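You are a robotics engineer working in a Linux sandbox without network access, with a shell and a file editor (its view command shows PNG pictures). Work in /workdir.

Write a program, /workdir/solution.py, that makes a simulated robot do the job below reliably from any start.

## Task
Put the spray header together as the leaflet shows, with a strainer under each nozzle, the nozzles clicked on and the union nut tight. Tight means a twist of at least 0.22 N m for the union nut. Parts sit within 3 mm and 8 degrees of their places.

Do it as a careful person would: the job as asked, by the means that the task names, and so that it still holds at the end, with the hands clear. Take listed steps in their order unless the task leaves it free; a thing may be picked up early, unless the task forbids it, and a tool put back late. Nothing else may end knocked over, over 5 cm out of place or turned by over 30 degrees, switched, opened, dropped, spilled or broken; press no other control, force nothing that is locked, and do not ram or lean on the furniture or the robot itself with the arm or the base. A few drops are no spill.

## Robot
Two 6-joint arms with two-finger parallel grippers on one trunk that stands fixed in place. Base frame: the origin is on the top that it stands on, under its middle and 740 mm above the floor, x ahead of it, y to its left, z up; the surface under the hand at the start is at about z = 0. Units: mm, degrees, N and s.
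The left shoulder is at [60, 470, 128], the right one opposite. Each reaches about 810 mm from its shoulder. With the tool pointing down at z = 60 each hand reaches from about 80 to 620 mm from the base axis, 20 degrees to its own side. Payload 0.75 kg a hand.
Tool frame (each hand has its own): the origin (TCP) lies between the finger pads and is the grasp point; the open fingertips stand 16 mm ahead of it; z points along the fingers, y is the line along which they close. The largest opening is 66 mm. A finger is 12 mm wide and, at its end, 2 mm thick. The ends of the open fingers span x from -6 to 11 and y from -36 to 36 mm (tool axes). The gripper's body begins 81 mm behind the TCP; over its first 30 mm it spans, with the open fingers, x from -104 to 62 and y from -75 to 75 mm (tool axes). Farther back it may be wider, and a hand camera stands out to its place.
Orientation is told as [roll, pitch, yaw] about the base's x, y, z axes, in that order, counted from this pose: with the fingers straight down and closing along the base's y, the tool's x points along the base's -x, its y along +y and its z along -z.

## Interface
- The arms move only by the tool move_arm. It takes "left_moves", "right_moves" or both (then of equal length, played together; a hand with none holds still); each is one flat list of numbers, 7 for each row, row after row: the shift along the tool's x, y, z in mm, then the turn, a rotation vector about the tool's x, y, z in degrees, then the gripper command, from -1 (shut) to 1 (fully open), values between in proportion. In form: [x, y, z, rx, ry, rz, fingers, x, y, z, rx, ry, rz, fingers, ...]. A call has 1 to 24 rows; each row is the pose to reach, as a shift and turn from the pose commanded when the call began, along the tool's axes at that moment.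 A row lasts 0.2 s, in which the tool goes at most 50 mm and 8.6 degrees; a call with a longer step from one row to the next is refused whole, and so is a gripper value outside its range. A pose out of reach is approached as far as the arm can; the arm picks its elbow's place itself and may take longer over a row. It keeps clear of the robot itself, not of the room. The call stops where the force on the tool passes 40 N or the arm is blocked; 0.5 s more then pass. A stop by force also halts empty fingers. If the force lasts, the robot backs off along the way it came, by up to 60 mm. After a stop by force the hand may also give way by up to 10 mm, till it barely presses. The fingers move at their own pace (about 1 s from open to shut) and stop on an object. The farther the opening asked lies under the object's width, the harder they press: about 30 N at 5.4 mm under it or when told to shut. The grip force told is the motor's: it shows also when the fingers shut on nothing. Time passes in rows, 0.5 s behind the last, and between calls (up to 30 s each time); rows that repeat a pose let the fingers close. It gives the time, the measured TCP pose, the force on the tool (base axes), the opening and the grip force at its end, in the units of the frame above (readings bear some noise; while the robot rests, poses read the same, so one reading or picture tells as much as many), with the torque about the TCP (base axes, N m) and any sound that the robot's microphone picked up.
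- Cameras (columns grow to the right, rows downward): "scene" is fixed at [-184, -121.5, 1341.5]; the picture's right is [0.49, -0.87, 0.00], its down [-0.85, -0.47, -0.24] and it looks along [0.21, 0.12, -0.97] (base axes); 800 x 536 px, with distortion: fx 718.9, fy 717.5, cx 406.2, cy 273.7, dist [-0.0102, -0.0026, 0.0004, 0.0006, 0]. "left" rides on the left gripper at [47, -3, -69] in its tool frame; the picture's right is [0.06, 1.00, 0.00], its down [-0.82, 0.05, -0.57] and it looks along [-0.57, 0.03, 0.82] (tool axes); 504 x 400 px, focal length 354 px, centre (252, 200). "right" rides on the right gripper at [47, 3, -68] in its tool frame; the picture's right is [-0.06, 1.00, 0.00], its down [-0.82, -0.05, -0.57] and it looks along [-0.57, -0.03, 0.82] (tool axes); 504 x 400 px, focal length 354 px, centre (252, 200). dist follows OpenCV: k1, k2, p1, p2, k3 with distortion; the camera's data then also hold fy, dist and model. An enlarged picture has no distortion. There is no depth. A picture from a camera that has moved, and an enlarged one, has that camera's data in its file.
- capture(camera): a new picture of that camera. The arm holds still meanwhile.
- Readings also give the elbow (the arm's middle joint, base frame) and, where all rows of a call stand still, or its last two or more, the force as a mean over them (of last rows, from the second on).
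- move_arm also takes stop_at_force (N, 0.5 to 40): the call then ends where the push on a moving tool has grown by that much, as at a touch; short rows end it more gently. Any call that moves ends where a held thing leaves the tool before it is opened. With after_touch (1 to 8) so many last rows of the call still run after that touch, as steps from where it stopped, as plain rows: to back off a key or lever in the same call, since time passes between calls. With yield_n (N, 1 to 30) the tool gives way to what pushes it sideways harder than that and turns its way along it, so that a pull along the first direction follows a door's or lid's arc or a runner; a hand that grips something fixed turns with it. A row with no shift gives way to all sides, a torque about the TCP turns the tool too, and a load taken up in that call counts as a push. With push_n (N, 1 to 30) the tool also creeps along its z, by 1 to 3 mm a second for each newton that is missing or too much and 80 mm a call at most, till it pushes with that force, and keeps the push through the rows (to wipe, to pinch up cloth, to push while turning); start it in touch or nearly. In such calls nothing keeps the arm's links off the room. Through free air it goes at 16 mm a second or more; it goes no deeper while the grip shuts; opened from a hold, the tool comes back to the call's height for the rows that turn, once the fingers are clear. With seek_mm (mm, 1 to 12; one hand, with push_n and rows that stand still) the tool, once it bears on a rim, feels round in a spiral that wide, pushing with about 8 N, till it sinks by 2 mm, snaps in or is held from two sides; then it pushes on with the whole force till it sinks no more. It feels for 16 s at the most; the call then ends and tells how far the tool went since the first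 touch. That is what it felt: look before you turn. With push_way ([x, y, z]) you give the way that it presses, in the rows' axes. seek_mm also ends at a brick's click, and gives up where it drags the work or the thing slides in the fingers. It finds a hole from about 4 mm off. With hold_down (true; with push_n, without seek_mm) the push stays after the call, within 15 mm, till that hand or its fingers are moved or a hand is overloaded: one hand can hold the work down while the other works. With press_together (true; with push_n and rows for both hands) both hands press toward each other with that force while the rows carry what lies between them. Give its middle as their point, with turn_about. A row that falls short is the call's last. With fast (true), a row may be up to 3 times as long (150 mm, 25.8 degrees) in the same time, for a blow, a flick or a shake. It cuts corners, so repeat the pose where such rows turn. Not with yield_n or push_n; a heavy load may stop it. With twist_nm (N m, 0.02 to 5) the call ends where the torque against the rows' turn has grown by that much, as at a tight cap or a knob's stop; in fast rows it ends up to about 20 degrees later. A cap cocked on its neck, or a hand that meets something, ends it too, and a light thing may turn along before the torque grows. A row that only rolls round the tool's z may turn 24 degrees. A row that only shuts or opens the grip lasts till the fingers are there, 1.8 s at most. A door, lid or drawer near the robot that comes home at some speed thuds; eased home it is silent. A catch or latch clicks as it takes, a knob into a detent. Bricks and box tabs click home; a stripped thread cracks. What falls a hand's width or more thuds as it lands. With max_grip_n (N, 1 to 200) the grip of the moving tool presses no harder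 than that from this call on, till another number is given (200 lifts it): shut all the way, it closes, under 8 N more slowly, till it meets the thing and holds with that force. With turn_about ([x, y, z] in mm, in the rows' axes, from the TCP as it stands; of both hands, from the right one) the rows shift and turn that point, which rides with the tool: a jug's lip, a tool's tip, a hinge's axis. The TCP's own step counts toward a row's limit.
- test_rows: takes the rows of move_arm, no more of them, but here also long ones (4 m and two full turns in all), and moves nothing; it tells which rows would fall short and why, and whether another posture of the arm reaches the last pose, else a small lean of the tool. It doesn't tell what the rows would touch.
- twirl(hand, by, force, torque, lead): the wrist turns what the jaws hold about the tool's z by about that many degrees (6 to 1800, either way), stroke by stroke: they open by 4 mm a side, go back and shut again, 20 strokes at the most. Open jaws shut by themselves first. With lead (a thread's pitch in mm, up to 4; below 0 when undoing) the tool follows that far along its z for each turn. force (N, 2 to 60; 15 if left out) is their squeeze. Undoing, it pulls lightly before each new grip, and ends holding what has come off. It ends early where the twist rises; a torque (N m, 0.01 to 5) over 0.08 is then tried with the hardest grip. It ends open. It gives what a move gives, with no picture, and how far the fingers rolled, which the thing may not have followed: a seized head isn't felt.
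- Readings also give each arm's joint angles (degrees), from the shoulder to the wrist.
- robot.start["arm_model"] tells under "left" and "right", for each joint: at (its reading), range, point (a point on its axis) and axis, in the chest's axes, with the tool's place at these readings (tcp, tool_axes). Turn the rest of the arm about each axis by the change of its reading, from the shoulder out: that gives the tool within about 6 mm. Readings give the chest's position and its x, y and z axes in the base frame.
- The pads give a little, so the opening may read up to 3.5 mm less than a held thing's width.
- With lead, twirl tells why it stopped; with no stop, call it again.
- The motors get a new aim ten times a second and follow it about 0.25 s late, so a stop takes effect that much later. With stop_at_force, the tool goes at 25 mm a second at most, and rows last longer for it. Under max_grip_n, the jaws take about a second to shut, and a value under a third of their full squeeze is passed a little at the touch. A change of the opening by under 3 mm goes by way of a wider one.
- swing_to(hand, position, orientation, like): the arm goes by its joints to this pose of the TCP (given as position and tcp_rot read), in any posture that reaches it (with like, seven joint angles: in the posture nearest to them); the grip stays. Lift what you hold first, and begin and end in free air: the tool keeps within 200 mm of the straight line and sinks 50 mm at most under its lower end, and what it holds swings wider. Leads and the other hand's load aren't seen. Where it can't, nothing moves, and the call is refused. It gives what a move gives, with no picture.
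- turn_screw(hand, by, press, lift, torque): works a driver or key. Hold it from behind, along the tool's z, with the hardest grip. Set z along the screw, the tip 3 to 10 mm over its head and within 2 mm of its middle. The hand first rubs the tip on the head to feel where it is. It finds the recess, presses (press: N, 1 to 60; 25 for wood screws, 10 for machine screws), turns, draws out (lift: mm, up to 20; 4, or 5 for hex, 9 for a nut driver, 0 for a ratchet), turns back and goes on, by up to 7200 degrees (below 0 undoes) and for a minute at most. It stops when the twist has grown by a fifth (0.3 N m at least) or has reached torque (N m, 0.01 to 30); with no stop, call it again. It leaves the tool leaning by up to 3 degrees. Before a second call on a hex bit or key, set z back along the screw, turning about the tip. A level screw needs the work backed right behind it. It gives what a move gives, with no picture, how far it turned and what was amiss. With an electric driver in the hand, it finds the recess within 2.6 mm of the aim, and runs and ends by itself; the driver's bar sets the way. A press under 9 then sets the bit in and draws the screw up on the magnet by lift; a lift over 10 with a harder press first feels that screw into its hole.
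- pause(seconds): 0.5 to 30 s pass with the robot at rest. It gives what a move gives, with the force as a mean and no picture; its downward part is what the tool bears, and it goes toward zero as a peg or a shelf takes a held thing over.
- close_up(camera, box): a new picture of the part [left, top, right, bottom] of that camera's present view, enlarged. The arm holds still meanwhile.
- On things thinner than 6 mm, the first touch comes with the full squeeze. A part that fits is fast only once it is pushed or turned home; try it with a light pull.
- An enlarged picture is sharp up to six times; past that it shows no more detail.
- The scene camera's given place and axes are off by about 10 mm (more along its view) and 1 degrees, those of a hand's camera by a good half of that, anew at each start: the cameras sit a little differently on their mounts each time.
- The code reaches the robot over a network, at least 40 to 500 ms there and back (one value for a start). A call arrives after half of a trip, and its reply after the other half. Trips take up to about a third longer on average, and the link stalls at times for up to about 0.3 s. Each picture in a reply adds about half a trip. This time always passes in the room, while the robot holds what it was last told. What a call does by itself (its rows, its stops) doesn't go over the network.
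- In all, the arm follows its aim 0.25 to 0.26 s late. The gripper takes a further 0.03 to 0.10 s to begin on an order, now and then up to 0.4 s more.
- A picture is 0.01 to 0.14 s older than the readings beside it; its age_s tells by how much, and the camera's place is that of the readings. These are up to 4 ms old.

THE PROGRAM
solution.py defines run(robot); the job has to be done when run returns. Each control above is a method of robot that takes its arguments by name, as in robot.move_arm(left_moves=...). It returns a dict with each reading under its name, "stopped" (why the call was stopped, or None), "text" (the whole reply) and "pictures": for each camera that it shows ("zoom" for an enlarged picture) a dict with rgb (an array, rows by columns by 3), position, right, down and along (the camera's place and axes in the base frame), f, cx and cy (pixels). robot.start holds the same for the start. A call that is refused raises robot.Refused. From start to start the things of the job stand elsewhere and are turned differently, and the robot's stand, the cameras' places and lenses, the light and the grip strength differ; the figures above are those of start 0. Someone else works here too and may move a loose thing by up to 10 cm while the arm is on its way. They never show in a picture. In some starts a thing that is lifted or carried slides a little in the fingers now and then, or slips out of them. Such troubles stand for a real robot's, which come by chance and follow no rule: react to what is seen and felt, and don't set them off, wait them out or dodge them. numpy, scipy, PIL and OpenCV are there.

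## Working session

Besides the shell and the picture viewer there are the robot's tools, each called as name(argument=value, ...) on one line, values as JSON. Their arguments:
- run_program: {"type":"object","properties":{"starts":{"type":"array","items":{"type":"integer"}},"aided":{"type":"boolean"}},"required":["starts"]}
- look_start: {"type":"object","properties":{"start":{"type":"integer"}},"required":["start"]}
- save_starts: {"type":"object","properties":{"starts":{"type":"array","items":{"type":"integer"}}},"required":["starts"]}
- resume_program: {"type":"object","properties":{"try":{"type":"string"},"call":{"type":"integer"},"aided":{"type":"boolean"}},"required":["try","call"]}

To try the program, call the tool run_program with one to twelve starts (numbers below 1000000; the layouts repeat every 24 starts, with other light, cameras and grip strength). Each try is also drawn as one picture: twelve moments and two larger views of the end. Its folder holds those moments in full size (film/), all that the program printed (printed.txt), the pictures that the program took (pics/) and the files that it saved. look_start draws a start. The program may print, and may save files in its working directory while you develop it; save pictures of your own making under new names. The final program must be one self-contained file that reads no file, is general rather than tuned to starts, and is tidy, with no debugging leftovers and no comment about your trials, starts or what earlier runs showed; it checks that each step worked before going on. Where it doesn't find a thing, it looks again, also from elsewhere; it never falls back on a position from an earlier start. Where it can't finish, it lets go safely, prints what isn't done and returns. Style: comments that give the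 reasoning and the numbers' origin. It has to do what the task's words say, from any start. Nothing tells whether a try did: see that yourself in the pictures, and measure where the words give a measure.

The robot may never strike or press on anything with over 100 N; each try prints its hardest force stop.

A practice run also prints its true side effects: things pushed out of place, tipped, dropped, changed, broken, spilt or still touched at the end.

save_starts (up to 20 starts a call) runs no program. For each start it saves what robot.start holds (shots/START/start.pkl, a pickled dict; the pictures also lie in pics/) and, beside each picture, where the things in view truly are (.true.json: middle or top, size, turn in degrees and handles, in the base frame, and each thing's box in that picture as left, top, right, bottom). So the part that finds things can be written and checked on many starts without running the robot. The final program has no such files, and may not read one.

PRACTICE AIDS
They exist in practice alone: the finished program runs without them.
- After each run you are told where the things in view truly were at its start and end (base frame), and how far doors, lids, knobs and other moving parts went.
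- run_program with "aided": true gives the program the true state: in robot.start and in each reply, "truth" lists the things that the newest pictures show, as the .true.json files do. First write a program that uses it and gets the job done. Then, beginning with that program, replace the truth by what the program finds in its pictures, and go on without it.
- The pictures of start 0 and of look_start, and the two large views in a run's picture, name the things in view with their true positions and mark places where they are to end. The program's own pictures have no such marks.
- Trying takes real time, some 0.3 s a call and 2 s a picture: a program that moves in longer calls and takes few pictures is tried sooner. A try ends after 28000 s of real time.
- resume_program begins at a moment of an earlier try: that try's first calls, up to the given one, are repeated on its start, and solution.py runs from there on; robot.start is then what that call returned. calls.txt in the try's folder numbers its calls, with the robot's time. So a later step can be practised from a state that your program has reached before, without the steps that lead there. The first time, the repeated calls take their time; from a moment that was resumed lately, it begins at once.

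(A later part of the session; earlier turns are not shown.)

```bash
cd /workdir; cat src/a_base.py src/b_view.py
```

```text
import cv2
import numpy as np
from scipy.optimize import least_squares, lsq_linear
from scipy.spatial.transform import Rotation

UP = np.array([0.0, 0.0, 1.0])
DOWN = np.diag([-1.0, 1.0, -1.0])       # the tool's axes at roll = pitch = yaw = 0
JOINTS = [0, 1, 3, 4, 5, 6]             # the third of the seven readings is no real joint
TIP = np.array([3.5, -0.5, 16.0])       # middle between the fingers' ends, in tool axes


class Trouble(Exception):
    """A step did not go as it should."""


def unit(v):
    return v / np.linalg.norm(v, axis=-1, keepdims=True)


def flat(v):
    """The level part of a vector."""
    return np.array([v[0], v[1], 0.0])


def at(p, z):
    return np.array([p[0], p[1], z], float)


def span(a, b):
    """Distance on the table."""
    return float(np.hypot(a[0] - b[0], a[1] - b[1]))


def lifted(pose, height):
    return pose + np.r_[0, 0, height, 0, 0, 0]


def heading(angle):
    return np.array([np.cos(np.radians(angle)), np.sin(np.radians(angle)), 0.0])


def turn(v):
    """Rotation matrix of a rotation vector in degrees."""
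    return cv2.Rodrigues(np.radians(np.asarray(v, float)))[0]


def rotvec(R):
    return Rotation.from_matrix(R).as_rotvec(degrees=True)


def axes(angles):
    """The tool's axes at [roll, pitch, yaw]; roll and pitch ride with the yaw."""
    return Rotation.from_euler("xyz", angles, degrees=True).as_matrix() @ DOWN


def picture_axes(picture):
    return Rotation.from_matrix(np.c_[picture["right"], picture["down"], picture["along"]]).as_matrix()


class Arm:
    """One arm. A pose is six numbers: the true place of TIP, then roll, pitch and yaw."""

    def __init__(self, robot, hand):
        start = robot.start
        model = start["arm_model"][hand]
        chest = np.array(start["chest position"])
        self.robot, self.hand = robot, hand
        self.side = 1 if hand == "left" else -1
        self.zero = np.array(model["at"])[JOINTS]
        self.limits = np.array(model["range"])[JOINTS]
        self.pivots = np.array(model["point"])[JOINTS] + chest
        self.spindles = unit(np.array(model["axis"])[JOINTS])
        self.skews = np.array([np.cross(np.eye(3), a) for a in self.spindles])
        self.tcp = np.array(model["tcp"]) + chest
        self.tool = Rotation.from_matrix(np.array(model["tool_axes"]).T).as_matrix()
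        self.shoulder = self.pivots[1]
        self.errors = np.zeros(24)      # see ERROR_SPREAD
        self.opening = 66.0
        self.grip = None                # how it holds a part, if it holds one
        self.snapped = False            # whether a snap has been heard since this was cleared
        self.berth = 10.0               # mm that it keeps off the limit round its base: rows from afar are that rough
        self.q = self.zero
        self.take(start)
        self.pull = np.zeros(6)
        picture = start["pictures"][hand]
        p, R = self.chain(self.q)[:2]
        self.mount = R.T @ (picture["position"] - p), R.T @ picture_axes(picture)

    # Kinematics

    def chain(self, q):
        """TCP, tool axes and each joint's line for joint angles q (one set or many)."""
        a = np.radians(q - self.zero)[..., None, None]
        steps = np.eye(3) + np.sin(a) * self.skews + (1 - np.cos(a)) * (self.skews @ self.skews)
        R, t, lines = np.eye(3), np.zeros(3), []
        for i, pivot in enumerate(self.pivots):
            point = R @ pivot + t
            lines.append((point, R @ self.spindles[i]))
            R = R @ steps[..., i, :, :]
            t = point - R @ pivot
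        return R @ self.tcp + t, R @ self.tool, lines

    def real(self, q, errors=None):
        """The angles that the links truly stand at when the motors read q."""
        e = self.errors if errors is None else errors
        return q + e[:6] + e[6:12] * np.sin(np.radians(q)) + e[12:18] * np.cos(np.radians(q))

    def frame(self, q, true=True):
        """Place, axes and Jacobian (per degree): of the true TIP, or of the TCP as it is read."""
        p, R, lines = self.chain(self.real(q) if true else q)
        if true:
            p = p + R @ TIP
        points, spindles = np.array(lines).transpose(1, 0, 2)
        return p, R, np.vstack([np.radians(np.cross(spindles, p - points)).T, spindles.T])

    def solve(self, p, R, q, true=True):
        """Joint readings for a pose, by Newton's method from q; None out of reach."""
        for _ in range(30):
            p1, R1, J = self.frame(q, true)
            step = np.linalg.solve(J, np.r_[p - p1, rotvec(R @ R1.T)])
            q = q + step * min(1, 20 / max(abs(step).max(), 1e-9))
            if abs(step).max() < 0.01:
                return q
        return None

    def camera(self, q, errors=None):
        """True place and axes of the hand's camera."""
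        e = self.errors if errors is None else errors
        p, R, _ = self.chain(self.real(q, e))
        return p + R @ (self.mount[0] + e[18:21]), R @ self.mount[1] @ turn(e[21:24])

    def bearing(self, p):
        return np.degrees(np.arctan2(p[1] - self.shoulder[1], p[0] - self.shoulder[0]))

    def stretch(self, pose):
        """Distance from shoulder to wrist in a pose; upper arm and forearm add up to 606 mm."""
        return np.linalg.norm(pose[:3] - axes(pose[3:]) @ (TIP + [0, 0, 200]) - self.shoulder)

    def posture(self, pose):
        """Joint readings for a pose, with the elbow up; None out of reach."""
        base = -self.side * self.bearing(pose)
        return self.solve(pose[:3], axes(pose[3:]), np.array([base, 0, 90, 0, 90, base + self.side * pose[5]]))

    def reaches(self, pose, limit=594):
        """Whether a pose lies within the arm's length and 3 degrees inside its joints' ranges."""
        q = self.posture(pose) if self.stretch(pose) <= limit else None
        return q is not None and (q > self.limits[:, 0] + 3).all() and (q < self.limits[:, 1] - 3).all()

    def clears(self, poses):
        """Whether the robot's own check lets the hand through these poses close to its base, with some berth."""
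        track = [self.posture(pose - np.r_[self.berth * heading(self.bearing(pose)), 0, 0, 0]) for pose in poses]
        if any(q is None for q in track):
            return False
        commands = np.vstack([np.linspace(self.q + self.pull, track[0], 8, endpoint=False), track])
        return "short" not in self.robot.test_rows(**self.rows(commands))["text"]

    def pose(self):
        """The present pose. The yaw is counted through the wrist's roll, so it does not wrap."""
        p, R, _ = self.frame(self.q)
        angles = Rotation.from_matrix(R @ DOWN).as_euler("xyz", degrees=True)
        angles[2] += 360 * np.round((self.side * (self.q[5] - self.q[0]) - angles[2]) / 360)
        return np.r_[p, angles]

    def take(self, reply):
        """Keeps a reply's readings. The TCP is read more finely than the joints, so they come from it."""
        read = {key[len(self.hand) + 1:]: value for key, value in reply.items() if key.startswith(self.hand)}
        rough = np.array(read["joint angles"])[JOINTS]
        fine = self.solve(np.array(read["position"]), axes(read["tcp_rot"]), rough, true=False)
        self.q = rough if fine is None else fine
        self.width, self.reply = read["gripper_width"], reply
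        self.snapped |= "snap" in reply.get("text", "")
        self.push, self.twist = read["wrist_force"][2], read["moment"][2]       # upward, and about the upright

    # Motion

    def play(self, q):
        """Degrees by which each joint trails its command while it moves (friction over stiffness).

        The shoulder's share grows with the weight it bears, that is with the reach.
        """
        reach = span(self.chain(q)[0], self.shoulder)
        return np.array([0.13, 0.15 + 0.0013 * reach, 0.1 + 0.0008 * reach, 0.1, 0.35, 0.24])

    def lead(self, track):
        """Commands that take the joints along a track: each is kept ahead by its play."""
        pull, last = self.pull, self.q
        commands = [last + pull]
        for q in track:
            # A joint that has hardly anywhere to go is not pulled through all its play: it would jump.
            room = 4 * abs(q - last)
            pull = pull + np.clip(np.sign(q - last) * self.play(q) - pull, -room, room)
            last = q
            (p0, R0, _), (p1, R1, _) = self.chain(commands[-1]), self.chain(q + pull)
            if np.linalg.norm(p1 - p0) > 49 or np.linalg.norm(rotvec(R0.T @ R1)) > 8.4:     # a row's limits
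                commands.append((commands[-1] + q + pull) / 2)
            commands.append(q + pull)
        return np.array(commands)

    def rows(self, commands):
        """The arguments of a move from the first of these joint commands through the others."""
        p, R, _ = self.chain(commands)
        rows = np.c_[(p[1:] - p[0]) @ R[0], rotvec(R[0].T @ R[1:]), np.full(len(p) - 1, self.opening / 33 - 1)]
        return {self.hand + "_moves": rows.ravel().tolist()}

    def order(self, **arguments):
        """One call of move_arm; gives the reason if it was stopped."""
        try:
            self.take(self.robot.move_arm(**arguments))
        except self.robot.Refused as refusal:
            raise Trouble(f"a move of the {self.hand} hand was refused: {refusal}") from refusal
        if self.reply["stopped"]:
            self.pull = np.zeros(6)     # a stop sets the command to where the arm is
        return self.reply["stopped"]

    def drive(self, track, opening=None, **options):
        """Follows a list of joint angles, with the jaws told to this opening."""
        if opening is not None:
            self.opening = opening
        commands = self.lead(track)
        for i in range(0, len(commands) - 1, 21):       # 21 rows stay under half a turn
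            before, batch = self.q, commands[i:i + 22]
            if stopped := self.order(**self.rows(batch), **options):
                raise Trouble(f"the {self.hand} hand was stopped: {stopped}")
            play, pull = self.play(self.q), batch[-1] - self.q
            # A joint that has followed its pull stands near the edge of its play. Each stop scatters by half a
            # millimetre, so the sum is only drawn part of the way toward that.
            followed = (self.q - before) * np.sign(pull) > 0.1
            limit = play * (1 + 0.3 * followed)
            self.pull = np.clip(pull + 0.4 * followed * (np.sign(pull) * play - pull), -limit, limit)
            if "robot's body" in self.reply["text"]:
                # The base bulges, so that from here even straight up may be refused; outward is not.
                self.berth += 3
                self.send([[*(15 * heading(self.bearing(self.pose())) @ axes(self.pose()[3:])), 0, 0, 0]])
                raise Trouble(f"the {self.hand} hand came too close to the robot")
            if self.grip and self.width < self.grip.width - 5:
                raise Trouble(f"the {self.grip.kind.name} is no longer in the {self.hand} hand")

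    def track(self, poses, speed=36.0):
        """Joint angles along straight lines through the poses, `speed` mm a row, easing into the last."""
        here, q, track = self.pose(), self.q, []
        for k, pose in enumerate(poses):
            way = np.asarray(pose, float) - here
            if k < len(poses) - 1 and abs(way).max() < 1:
                continue
            count = max(1, int(np.ceil(max(np.linalg.norm(way[:3]) / speed, np.linalg.norm(way[3:]) / 7))))
            shares = list(np.arange(1, count + 1) / count)
            if k == len(poses) - 1 and np.linalg.norm(way[:3]) > 14 * count:
                shares[-1:] = [1 - 0.3 / count, 1, 1]
            for share in shares:
                step = here + share * way
                q = self.solve(step[:3], axes(step[3:]), q)
                if q is None or (q < self.limits[:, 0]).any() or (q > self.limits[:, 1]).any():
                    raise Trouble(f"the {self.hand} hand cannot reach {np.round(step)}")
                track.append(q)
            here = here + way
        return track

    def move(self, *poses, speed=36.0, **options):
        self.drive(self.track(poses, speed), **options)

    def sink(self, pose):
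        """One short step down to a pose, in which shoulder, elbow and wrist do not turn back.

        A joint that turns back has to cross its play, which costs a millimetre or two. So a joint that
        is ahead waits, and the others make up for it; the height and the tilt matter least.
        """
        p, R, J = self.frame(self.q)
        way = np.sign(np.linalg.solve(J, -np.r_[UP, 0, 0, 0])) * [0, 1, 1, 0, 1, 0]
        weights = np.array([1, 1, 0.3, 0.5, 0.5, 0.3])
        miss = np.r_[pose[:3] - p, rotvec(axes(pose[3:]) @ R.T)]
        step = lsq_linear(J * weights[:, None], miss * weights, (np.where(way > 0, 0, -99), np.where(way < 0, 0, 99))).x
        self.drive([self.q + step * share for share in (0.33, 0.66, 1)])

    def descend(self, pose):
        """Comes down to a pose in ever shorter steps, each of which mends what the last one missed."""
        for _ in range(14):
            height = self.pose()[2] - pose[2]
            if height < 1.2:
                break
            left = height - max(3.0, 0.4 * height)
            stage = lifted(pose, left if left > 1.5 else 0)
            (self.move if height > 28 else self.sink)(stage)

    def settle(self, pose):
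        """Comes down to a pose with open fingers, and mends a miss of over 2 mm to the side."""
        self.descend(pose)
        for _ in range(3):
            if span(self.pose(), pose) > 2:
                self.move(pose)

    def press(self, home, force, step, enough=-7):
        """Steps down toward a pose, till something pushes back this hard, a snap is heard or the hand is low enough.

        Says how high above that pose it then stands. The soft joints add some 2.5 N a mm.
        """
        free = self.push
        for _ in range(20):
            height = self.pose()[2] - home[2]
            if self.push - free > force or self.snapped or height < enough:
                break
            self.sink(lifted(home, height - step(height)))
        return self.pose()[2] - home[2]

    def send(self, rows, **options):
        """Plays rows as they are, and gives the reason if they were stopped."""
        rows = [[*row, self.opening / 33 - 1] for row in rows]
        return self.order(**{self.hand + "_moves": np.ravel(rows).tolist()}, **options)

    def seek(self):
        """Feels round for the hole that the held part has just missed."""
        self.send([[0] * 6], push_n=5, seek_mm=3, push_way=(-axes(self.pose()[3:])[2]).tolist())

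    def roll(self, angle, lead=0.0, **options):
        """Turns the wrist alone, going down by `lead` mm a turn; says whether a rising twist stopped it."""
        for part in np.diff(np.linspace(0, angle, int(abs(angle) // 151) + 2)):
            turns = np.linspace(0, part, int(abs(part) // 24) + 2)[1:]      # a row may roll 24 degrees
            stopped = self.send([[0, 0, lead * a / 360, 0, 0, a] for a in turns], **options)
< truncated lines 318-382 >
...      self.mid = np.array([picture["cx"], picture["cy"]]) - 0.5
        R = picture_axes(picture) @ arm.mount[1].T
        q = arm.solve(picture["position"] - R @ arm.mount[0], R, arm.q, true=False)
        self.q = arm.q if q is None else q
        self.edges, self.tints = edge_field(self.rgb), None
        self.update()

    def update(self):
        """Takes over the arm's latest calibration, and masks out the fingers and what they hold."""
        self.eye, self.R = self.arm.camera(self.q)
        self.tip, self.tool, _ = self.arm.frame(self.q)
        self.free = np.ones(self.rgb.shape[:2], np.float32)
        for side in (-1, 1):
            corners = self.pixels(self.from_tool(finger_outline(self.width - 1.5, side, 3.5) + [0.7, 0, 0.7]))
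            below = [[corners[-1, 0], 9999], [side * 9999, 9999], [side * 9999, corners[0, 1]]]
            cv2.fillPoly(self.free, [np.round(np.vstack([corners, below])).astype(np.int32)], 0)
        if self.grip:
            self.hide(self.grip.kind.shape, self.tip + self.tool @ self.grip.foot, self.tool @ self.grip.axis())
            self.free = cv2.erode(self.free, np.ones((7, 7)))

    def hide(self, shape, foot, axis):
        points, _ = shape.outline(foot, axis, self.eye)
        cv2.fillConvexPoly(self.free, cv2.convexHull(self.pixels(points).astype(np.int32)), 0)

    def from_tool(self, points):
        return self.tip + (points - TIP) @ self.tool.T

    def pixels(self, points):
        v = (points - self.eye) @ self.R
        return self.mid + self.f * v[..., :2] / np.maximum(v[..., 2:], 1e-3)

    def ground(self, uv, z):
        """Where the rays of the pixels uv meet the height z."""
        uv = np.asarray(uv, float)
        rays = np.concatenate([(uv - self.mid) / self.f, np.ones(uv.shape[:-1] + (1,))], -1) @ self.R.T
        return self.eye + rays * (z - self.eye[2]) / np.minimum(rays[..., 2:], -1e-3)

    def shows(self, points):
        return sample(self.free, self.pixels(points)) > 0.99

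    def zoom(self, points):
        """An enlarged picture of what lies round these points; the arm must still stand where it stood."""
        uv = self.pixels(points)
        middle = (uv.min(0) + uv.max(0)) / 2
        half = np.clip((np.ptp(uv, axis=0) / SIZE).max() * 0.6, 1 / 12, 1 / 2) * SIZE      # sharp up to six times
        middle = np.clip(middle, half, SIZE - half)
        return self.arm.look(np.ravel([middle - half, middle + half]).astype(int).tolist())

    def match(self, outline, shifts, sharp=False):
        """How well the picture's edges run along an outline (points, tangents) at each shift: -1 to 1.

        With sharp, strong edges count more, which makes the peak narrow.
        """
        points, tangents = outline
        tx, ty = unit(self.pixels(points + 0.1 * tangents) - self.pixels(points)).T.astype(np.float32)
        e = sample(self.edges, self.pixels(points + shifts[:, None]))
        along = (e[..., 0] * (ty * ty - tx * tx) - e[..., 1] * 2 * tx * ty) / (e[..., 2] + GRAIN)
        return (along * e[..., 2] ** 0.25 if sharp else along).mean(1)

    def visible(self, outline):
        keep = self.shows(outline[0])
        return outline[0][keep], outline[1][keep]

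    def locate(self, shape, foot, half, axis=UP, plane=((1, 0, 0), (0, 1, 0))):
        """Best place of a shape within `half` mm of foot: its foot, the match and the share in view."""
        coarse = max(0.3, 1.1 * np.linalg.norm(foot - self.eye) / self.f)      # about a pixel
        for size, step in ((half, coarse), (coarse * 1.5, coarse / 3), (coarse / 2, coarse / 10)):
            whole = shape.outline(foot, axis, self.eye)
            seen = self.visible(whole)
            if len(seen[0]) < 12:
                return foot, 0.0, 0.0
            shifts = grid(size, step, *plane)
            shift = shifts[self.match(seen, shifts, sharp=size != half).argmax()]
            foot = foot + shift
        return foot, float(self.match(seen, shift[None])[0]), len(seen[0]) / len(whole[0])

    def refine(self, shape, place, x, spread):
        """Draws a shape's outline onto the nearest edges, to a fraction of a pixel.

        place(x) gives its foot and axis; x starts close by, and is expected within `spread` of zero.
        """
        for reach in (0.8, 0.5, 0.3):
            foot, axis = place(x)
            points, tangents = shape.outline(foot, axis, self.eye)
            uv = self.pixels(points)
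            normals = unit(self.pixels(points + 0.1 * tangents) - uv)[:, ::-1] * [1, -1]
            steps = np.linspace(-1, 1, 61) * max(1.2, reach * self.f / np.linalg.norm(foot - self.eye))
            one, other = (sample(self.rgb.astype(np.float32), uv[:, None] + (steps[:, None] + gap) * normals[:, None])
                          for gap in (-0.8, 0.8))
            contrast = np.linalg.norm(one - other, axis=2)
            best = contrast.argmax(1)
            weights = 0.5 * np.tanh(contrast.max(1) / 25) * (best % 60 > 0)

            def costs(x):
                new_foot, new_axis = place(x)
                moved = new_foot + (points - foot) @ turn(np.degrees(np.cross(new_axis, axis)))
                m = 2 * (((self.pixels(moved) - uv) * normals).sum(1) - steps[best])
                return np.r_[weights * np.sign(m) * np.sqrt(np.log1p(m * m)), x / spread]

            x = least_squares(costs, x, max_nfev=10).x
        return x


class Shape:
    """A turned part: outer and inner radius over the height, as lists of (radius, height).

    rims: the corners that show as edges. soft: a rounded one, which shows only against the background.
    """

    def __init__(self, outer, inner=((0, 0),), rims=None, soft=None):
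        self.outer, self.inner, self.soft = np.array(outer, float), np.array(inner, float), soft
        self.radius, self.height = self.outer.max(0)
        self.rims = np.array(rims if rims else [rim for rim in (*outer, *inner) if rim[0]], float)

    def above(self, z):
        """What sticks out of a hole this deep."""
        outer = [(np.interp(z, *self.outer.T[::-1]), z), *self.outer[self.outer[:, 1] > z]]
        return Shape(outer, self.inner, list(self.rims[self.rims[:, 1] > z]))

    def solid(self, points):
        r, z = np.hypot(points[..., 0], points[..., 1]), points[..., 2]
        outer, inner = (np.interp(z, *profile.T[::-1]) for profile in (self.outer, self.inner))
        return (z > self.outer[0, 1] + 0.2) & (z < self.height - 0.2) & (r < outer - 0.2) & (r > inner + 0.2 * np.sign(inner))

    def outline(self, foot, axis, eye):
        """Points and tangents of the rims and sides that are seen from the eye, about 1.3 mm apart."""
        rise = (eye - foot) @ axis
        toward = unit(eye - foot - rise * axis + 1e-6)
        frame = np.array([toward, np.cross(axis, toward), axis])
        eye = frame @ (eye - foot)
        points, tangents = [], []
        for r, z in self.rims:
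            a = np.linspace(0, 2 * np.pi, int(8 + 4 * r), endpoint=False)
            if z == self.soft:
                a = a[eye[0] * np.cos(a) < r]
            points.append(np.c_[r * np.cos(a), r * np.sin(a), np.full(len(a), z)])
            tangents.append(np.c_[-np.sin(a), np.cos(a), 0 * a])
        for (r0, z0), (r1, z1) in zip(self.outer, self.outer[1:]):
            cosine = (r0 + (r1 - r0) * (eye[2] - z0) / max(z1 - z0, 1e-6)) / eye[0]
            if z1 - z0 > 2.5 and z0 >= 0 and z1 <= self.rims[:, 1].max() and abs(cosine) < 0.9:
                count = int((z1 - z0) * min(0.7, 1.5 * eye[0] / np.linalg.norm(eye)))       # fewer when seen end on
                share = (np.arange(count)[:, None] + 0.5) / max(count, 1)
                for sine in np.sqrt(1 - cosine ** 2) * np.array([-1, 1]):
                    low, high = (np.array([r * cosine, r * sine, z]) for r, z in ((r0, z0), (r1, z1)))
                    points.append(low + share * (high - low))
                    tangents.append(unit(high - low) + 0 * share)
        points, tangents = np.vstack(points), np.vstack(tangents)
        steps = np.array([0.7, 1.4, 2.2, 3.2, 4.5, 6, 8, 11, 14, 18, 23, 29, 36])[:, None, None]
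        seen = ~self.solid(points + steps * unit(eye - points)).any(0)
        return foot + points[seen] @ frame, tangents[seen] @ frame


def candidates(view, z, radii, mask=None, probe=0):
    """Places at height z where a view shows circles of these radii, and how clearly.

    With a mask, the share of it on a circle of radius `probe` counts too.
    """
    scale, reach = 1.5, 1.1 * (view.eye[2] - z)
    corners = view.ground(SIZE * [[0, 0], [0, 1], [1, 0], [1, 1]], z)[:, :2]
    low, high = (np.clip(c, view.eye[:2] - reach, view.eye[:2] + reach) for c in (corners.min(0), corners.max(0)))
    xy = np.stack(np.meshgrid(*(np.arange(a, b + 1, 1 / scale) for a, b in zip(low, high))), -1)
    uv = view.pixels(np.dstack([xy, np.full(xy.shape[:2], float(z))])).astype(np.float32)
    e = edge_field(cv2.remap(view.rgb, uv, None, cv2.INTER_CUBIC, borderMode=cv2.BORDER_REPLICATE))
    size = int(scale * (max(radii) + 2))
    x, y = np.meshgrid(*[np.arange(-size, size + 1) / scale] * 2)

    def circles(radii):
        weights = sum(np.exp(-(np.hypot(x, y) - r) ** 2) for r in radii)
        return weights / weights.sum()

    score = sum(cv2.filter2D(e[..., i] / (e[..., 2] + GRAIN / 2), -1, circles(radii) * wave(2 * np.arctan2(y, x)))
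                for i, wave in enumerate((np.cos, np.sin)))
    if mask is not None:
        score *= cv2.filter2D(cv2.remap(mask, uv, None, cv2.INTER_LINEAR), -1, circles([probe]))
    peaks = (score == cv2.dilate(score, np.ones((17, 17)))) & (score > 0.2)
    order = np.argsort(-score[peaks])[:30]
    return xy[peaks][order], score[peaks][order]


# The header's sizes, measured in enlarged pictures. Mouths are counted from their top face.
PORT = Shape([(10, -12), (10, 0)], [(6.5, -1), (7.5, 0)], rims=[(6.5, -1), (7.5, 0), (9.7, 0)])
INLET = Shape([(16, -12), (16, 0)], [(8.5, -1), (9.5, 0)], rims=[(8.5, -1), (9.5, 0), (15.7, 0)])
EMPTY_PORT = 36, (6.8, 9.7)     # height and radii of the circles that it shows from above
MOUTHS = np.array([[a, b, 36] for a in (-118, -62, 62, 118) for b in (-42, 42)] + [[0, 0, 40]], float)


def mouths(header):
    """The eight ports and the inlet of a header that lies at (x, y, yaw)."""
    return MOUTHS @ turn([0, 0, header[2]]).T + at(header, 0)


def spot_header(view, guess=None, tops=(EMPTY_PORT,)):
    """The header's (x, y, yaw) in a view, and which port shows at which pixel; None if it is not there.

    The arm may still be off by degrees, so the pattern of ports may come out 8 % too large or small.
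    """
    found, scores = (np.concatenate(part) for part in zip(*(candidates(view, z, radii) for z, radii in tops)))
    found, scores = found[scores > 0.33], scores[scores > 0.33]
    found, ports = found @ [1, 1j], MOUTHS[:8, :2] @ [1, 1j]
    a, b = np.triu_indices(len(found), 1)
    i, j = np.nonzero(~np.eye(8, dtype=bool))
    twists = (found[a] - found[b])[:, None] / (ports[i] - ports[j])
    middles = found[a][:, None] - twists * ports[i]
    fits = abs(abs(twists) - 1) < 0.08
    if guess is not None:
        fits &= (abs(middles - complex(*guess[:2])) < 55) & (abs(np.angle(twists / np.exp(1j * np.radians(guess[2])))) < 0.25)
    if not fits.any():
        return None
    twists, middles = twists[fits], middles[fits]
    gaps = abs((middles[:, None] + twists[:, None] * ports)[..., None] - found)
    best = (np.maximum(1 - (gaps.min(2) / 8) ** 2, 0) * scores[gaps.argmin(2)]).sum(1).argmax()
    hits = {k: found[gaps[best, k].argmin()] for k in range(8) if gaps[best, k].min() < 7}
    if len(hits) < (6 if guess is None else 5):
        return None
    header = np.array([middles[best].real, middles[best].imag, np.degrees(np.angle(twists[best]))])
    return header, {k: view.pixels(np.array([p.real, p.imag, 36])) for k, p in hits.items()}


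def spot_fingers(views):
    """The pixels of both fingers' ends. In the median of many views only the fingers stay sharp."""
    view = views[0]
    grey = cv2.GaussianBlur(np.log(np.median([v.rgb for v in views], 0).mean(2).astype(np.float32) + 20), (0, 0), 0.7)
    ends = []
    for side in (-1, 1):
        corners = view.pixels(view.from_tool(finger_outline(view.width, side, 0.8)))
        share = np.linspace(0.1, 0.9, 12)[:, None]
        points = np.vstack([corners[k] + share * (corners[k + 1] - corners[k]) for k in (0, 2, 3)])
        outward = np.repeat(unit(np.diff(corners, axis=0))[[0, 2, 3], ::-1] * [-side, side], 12, 0)
        shift = np.zeros(2)
        for half, step, gap in ((60, 1.5, 2.5), (2, 0.1, 0.8)):
            shifts = shift + grid(half, step)[:, :2]
            uv = points + shifts[:, None]
            contrast = np.tanh(sample(grey, uv + gap * outward) - sample(grey, uv - gap * outward))
            shift = shifts[contrast.mean(1).argmax()]
        ends.append(corners[2:4].mean(0) + shift)
    return np.array(ends)


# How far each unknown of an arm may be off: the joints' zeros, a share that changes with the
# angle (sine, cosine), and the camera's place and turn on its mount. Degrees and mm.
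ERROR_SPREAD = np.repeat([3.0, 0.5, 0.5, 5.0, 0.7], [6, 6, 6, 3, 3])


def fit_arms(arms, header, sightings, fingers):
    """Fits both arms' errors and the header's place to sightings (view, {mouth: pixel}) and finger ends."""
    tables = []
    for arm in arms:
        rows = [(view, k, uv) for view, seen in sightings if view.arm is arm for k, uv in seen.items()]
        tables.append((np.array([v.q for v, _, _ in rows]), [k for _, k, _ in rows],
                       np.array([(uv - v.mid) / v.f for v, _, uv in rows])))

    def misses(x):
        """Distances in mm between the rays and the things they should meet."""
        out = []
        for arm, errors, (q, which, rays) in zip(arms, x[3:].reshape(2, -1) * ERROR_SPREAD, tables):
            if which:
                eye, R = arm.camera(q, errors)
                v = np.einsum("ni,nij->nj", mouths(x[:3])[which] - eye, R)
                out.append(v[:, :2] - rays * v[:, 2:])
            if arm in fingers:
                view, ends = fingers[arm]
                v = TIP + np.outer([-1, 1], [0, view.width / 2, 0]) - arm.mount[0] - errors[18:21]
                v = v @ arm.mount[1] @ turn(errors[21:24])
                out.append(5 * (v[:, :2] - (ends - view.mid) / view.f * v[:, 2:]))     # weighs as many views
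        return np.concatenate(out).ravel()

    def costs(x, scale):
        m = misses(x) / scale
        return np.r_[np.sign(m) * np.sqrt(np.log1p(m * m)) * scale / 0.3, x[3:]]

    x = np.r_[header, *(arm.errors / ERROR_SPREAD for arm in arms)]
    for scale in (20, 3, 0.6):       # outliers count less and less
        x = least_squares(costs, x, args=(scale,), max_nfev=8).x
    for arm, errors in zip(arms, x[3:].reshape(2, -1) * ERROR_SPREAD):
        arm.errors = errors
    for view, _ in sightings:
        view.update()
    return x[:3], misses(x)
```

```bash
cd /workdir; sed -n 315,335p src/a_base.py; sed -n 1,50p src/b_view.py; cat src/c_cal.py
```

```text
        for part in np.diff(np.linspace(0, angle, int(abs(angle) // 151) + 2)):
            turns = np.linspace(0, part, int(abs(part) // 24) + 2)[1:]      # a row may roll 24 degrees
            stopped = self.send([[0, 0, lead * a / 360, 0, 0, a] for a in turns], **options)
            if stopped and "torque" not in stopped:
                raise Trouble(f"the {self.hand} hand was stopped: {stopped}")
            if stopped:
                return True
        return False

    def jaws(self, opening, **options):
        self.drive([self.q], opening, **options)

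    def look(self, box=None):
        """A picture from the hand's camera, or an enlarged part of it."""
        if box is None:
            picture = self.robot.capture(camera=self.hand)["pictures"][self.hand]
        else:
            picture = self.robot.close_up(camera=self.hand, box=box)["pictures"]["zoom"]
        view = View(self, picture)
        self.pull, self.q = self.pull + self.q - view.q, view.q      # the joints creep on after a move
        return view


# Seeing

def sample(image, uv):
    """The image's values at the pixels uv (any shape); zero outside."""
    points = np.asarray(uv, np.float32).reshape(-1, 2)
    padded = np.zeros((len(points) // 512 * 512 + 512, 2), np.float32)
    padded[:len(points)] = points
    values = cv2.remap(image, padded.reshape(-1, 512, 2), None, cv2.INTER_LINEAR)
    return values.reshape(len(padded), -1)[:len(points)].reshape(np.shape(uv)[:-1] + image.shape[2:])


def edge_field(rgb):
    """Per pixel: edge strength times the cosine and sine of twice the edge's angle, and the strength.

    Doubling the angle makes it all one whether a rim shows light on dark or dark on light.
    """
    g = cv2.GaussianBlur(np.log(rgb.astype(np.float32) + 20), (0, 0), 0.7)
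    gx, gy = cv2.Scharr(g, cv2.CV_32F, 1, 0) / 32, cv2.Scharr(g, cv2.CV_32F, 0, 1) / 32
    return np.dstack([(gx * gx - gy * gy).mean(2), (2 * gx * gy).mean(2), (gx * gx + gy * gy).mean(2)])


SIZE = np.array([504, 400])     # of the hands' pictures
GRAIN = 0.012 ** 2      # edge strength that the cameras' grain alone reaches


def grid(half, step, first=(1, 0, 0), second=(0, 1, 0)):
    """Shifts on a square grid in the plane of two directions."""
    a = np.arange(-round(half / step), round(half / step) + 1) * step
    return (a[:, None, None] * np.array(first, float) + a[None, :, None] * np.array(second, float)).reshape(-1, 3)


def finger_outline(width, side, length=1.0):
    """A finger's silhouette from the hand's camera, in tool axes: outer edge, end, inner edge."""
    corners = np.array([[5 + 2.3 * length, 1.5 + 8.7 * length, -15 * length], [5, 1.5, 0], [5, 0, 0], [-5, 0, 0],
                        [-5 - 5.2 * length, 1.45 * length, -15 * length]])
    return TIP + (corners + [0, width / 2, 0]) * [1, side, 1]


class View:
    """A picture from a hand's camera, placed by the arm's calibration."""

    def __init__(self, arm, picture):
        self.arm, self.width, self.grip = arm, arm.width, arm.grip
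        self.rgb, self.f = picture["rgb"], picture["f"]
        self.mid = np.array([picture["cx"], picture["cy"]]) - 0.5
        R = picture_axes(picture) @ arm.mount[1].T
        q = arm.solve(picture["position"] - R @ arm.mount[0], R, arm.q, true=False)
        self.q = arm.q if q is None else q


# Getting about

ALOFT = 125     # at this height of the fingers, what they hold clears the fitted hose tail (91 mm)


def aim(arm, point, distance, angles, off=19):
    """The pose from which the camera sees a point at this distance, `off` degrees off the tool's z.

    At 19 degrees the point lies just above the fingers in the picture.
    """
    middle = arm.bearing(point)
    angles = np.r_[angles[:2], np.clip(angles[2], middle - 155, middle + 155)]      # the wrist rolls 175 either way
    ahead = np.array([47, 0, -69]) + distance * (turn([0, -off, 0]) @ UP) - TIP
    pose = np.r_[point - axes(angles) @ ahead, angles]
    while arm.stretch(pose) > 575:
        pose[:3] += 5 * unit(flat(arm.shoulder - pose[:3]))
    return pose


def climb(arm, pose):
    """Two poses on the way from a pose to the travelling height: straight up, then drawn in where the reach ends."""
    pose = np.array(pose, float)
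    while pose[2] < ALOFT and arm.stretch(pose) < 597:
        pose[2] += 2
    top = np.r_[pose[:2], max(pose[2], ALOFT), pose[3:]]
    while arm.stretch(top) > 599:
        top[:3] += 2 * unit(flat(arm.shoulder - top[:3]))
    return pose, top


def in_the_open(arm, pose, z):
    """The nearest pose where the hand can turn freely: clear of the trunk, the leaflet and its own shoulder."""
    x = max(np.clip(pose[0], 160, 300), arm.shoulder[0] + np.sqrt(max(230 ** 2 - (pose[1] - arm.shoulder[1]) ** 2, 0)))
    middle = arm.bearing((x, pose[1]))
    return climb(arm, [x, pose[1], z, 0, 0, np.clip(pose[5], middle - 165, middle + 165)])[1]


def travel(arm, goal, **options):
    """Takes the hand up, across the open middle of the table and down to a pose."""
    here = arm.pose()
    way = []
    if span(here, goal) > 30 or abs(here - goal)[3:].max() > 20:
        z = max(here[2], goal[2])
        way = [*climb(arm, here), in_the_open(arm, here, z), in_the_open(arm, goal, z), *climb(arm, goal)[::-1]]
    arm.move(*way, goal, **options)
    if np.linalg.norm((arm.pose() - goal)[:3]) > 20:
        raise Trouble(f"the {arm.hand} hand did not get to {np.round(goal[:3])}")


def withdraw(arm):
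    """Parks the arm high up on its own side."""
    rest = np.array([290, 400 * arm.side, 220, 0, 0, 0], float)
    if np.linalg.norm((arm.pose() - rest)[:3]) > 20:
        travel(arm, rest)


def overlook(arms, arm, pose):
    """A view from a pose high over the table, between wide open fingers and with the other arm out of the way."""
    withdraw(arms[arm is arms[0]])
    travel(arm, pose, opening=66)
    return arm.look()


def find_header(arms, tops=(EMPTY_PORT,)):
    """The header's rough place, and the view that shows it."""
    for x, y, yaw in ((210, 40, 0), (210, -80, 0), (230, 130, -30), (230, -130, 30), (290, 40, 0), (170, -40, 60),
                      (170, 40, -60), (290, -60, 0), (220, 200, -70), (220, -200, 70)):
        arm = arms[y < 0]
        view = overlook(arms, arm, aim(arm, np.array([x, y, 0]), 355, [0, 8, yaw]))
        spotted = spot_header(view, tops=tops)
        if spotted:
            return spotted[0], view
    raise Trouble("the header was not found")


# Calibration

def measure_mouths(view, header, half):
    """The pixels of the mouths that show well, within `half` mm of where they are expected."""
    near = {k: mouth for k, mouth in enumerate(mouths(header))
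            if view.shows(mouth) and span(mouth, view.eye) < 1.1 * (view.eye[2] - mouth[2])}
    shapes, shift, seen = [PORT] * 8 + [INLET], np.zeros(3), {}
    if near and half > 5:       # far off: first one shift for them all
        outlines = [view.visible(shapes[k].outline(mouth, UP, view.eye)) for k, mouth in near.items()]
        shifts = grid(half, 1.0)
        shift, half = shifts[view.match([np.vstack(part)[::2] for part in zip(*outlines)], shifts).argmax()], 5
    for k, mouth in near.items():
        place, match, share = view.locate(shapes[k], mouth + shift, half)
        if match > 0.45 and share > 0.9:
            seen[k] = view.pixels(place)
    return seen


# Views of the header for the left arm: distance, roll, pitch, yaw, shift along y. The right arm's are
# their mirror images. Each wrist joint swings widely, so that its error can be told from the others.
ROUND = [(310, 0, 8, 0, 0), (300, -12, 12, 30, 0), (240, 10, -5, 70, 0), (160, 0, 0, 100, 30), (170, -8, 8, 20, 60),
         (240, 14, -5, -10, 0), (160, 0, 0, -30, -30), (290, 0, 14, -70, 20), (160, 8, 0, -100, 80),
         (240, -12, -8, -140, 30), (170, 0, 0, -170, 60)]


def gauge(arms, header):
    """One round of each arm over the header; its place, or None where the views do not agree."""
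    sightings, fingers = [], {}
    for arm, other in (arms, arms[::-1]):
        withdraw(other)
        views = []
        for distance, roll, pitch, yaw, shift in ROUND:
            point = np.array([header[0], header[1] + shift * arm.side, 36])
            arm.move(aim(arm, point, distance, [roll * arm.side, pitch, yaw * arm.side]))
            view = arm.look()
            views.append(view)
            spotted = spot_header(view, header)
            sightings.append((view, spotted[1] if spotted else measure_mouths(view, header, 24)))
            if sightings[-1][1]:
                header, _ = fit_arms(arms, header, sightings, fingers)
            elif len(views) > 2 and not any(seen for _, seen in sightings[-3:]):
                return None
        fingers[arm] = views[0], spot_fingers(views)
    for half in (10, 3, 1.5):
        header, _ = fit_arms(arms, header, sightings, fingers)
        sightings = [(view, measure_mouths(view, header, half)) for view, _ in sightings]
    header, misses = fit_arms(arms, header, sightings, fingers)
    note("gauge", header, np.percentile(abs(misses), [50, 90, 99]), [len(s) for v, s in sightings])
    blank = sum(not seen for _, seen in sightings)
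    return header if blank <= 3 and np.percentile(abs(misses), 90) < 1 else None


def calibrate(arms):
    """Finds how far the arms and their cameras truly stand from their readings, with the header as gauge.

    If the views disagree, the header has been moved meanwhile, and it all starts anew.
    """
    for _ in range(4):
        for arm in arms:
            arm.errors = np.zeros(24)
        header = gauge(arms, find_header(arms)[0])
        if header is not None:
            return header
    raise Trouble("the cameras could not be calibrated on the header")
```

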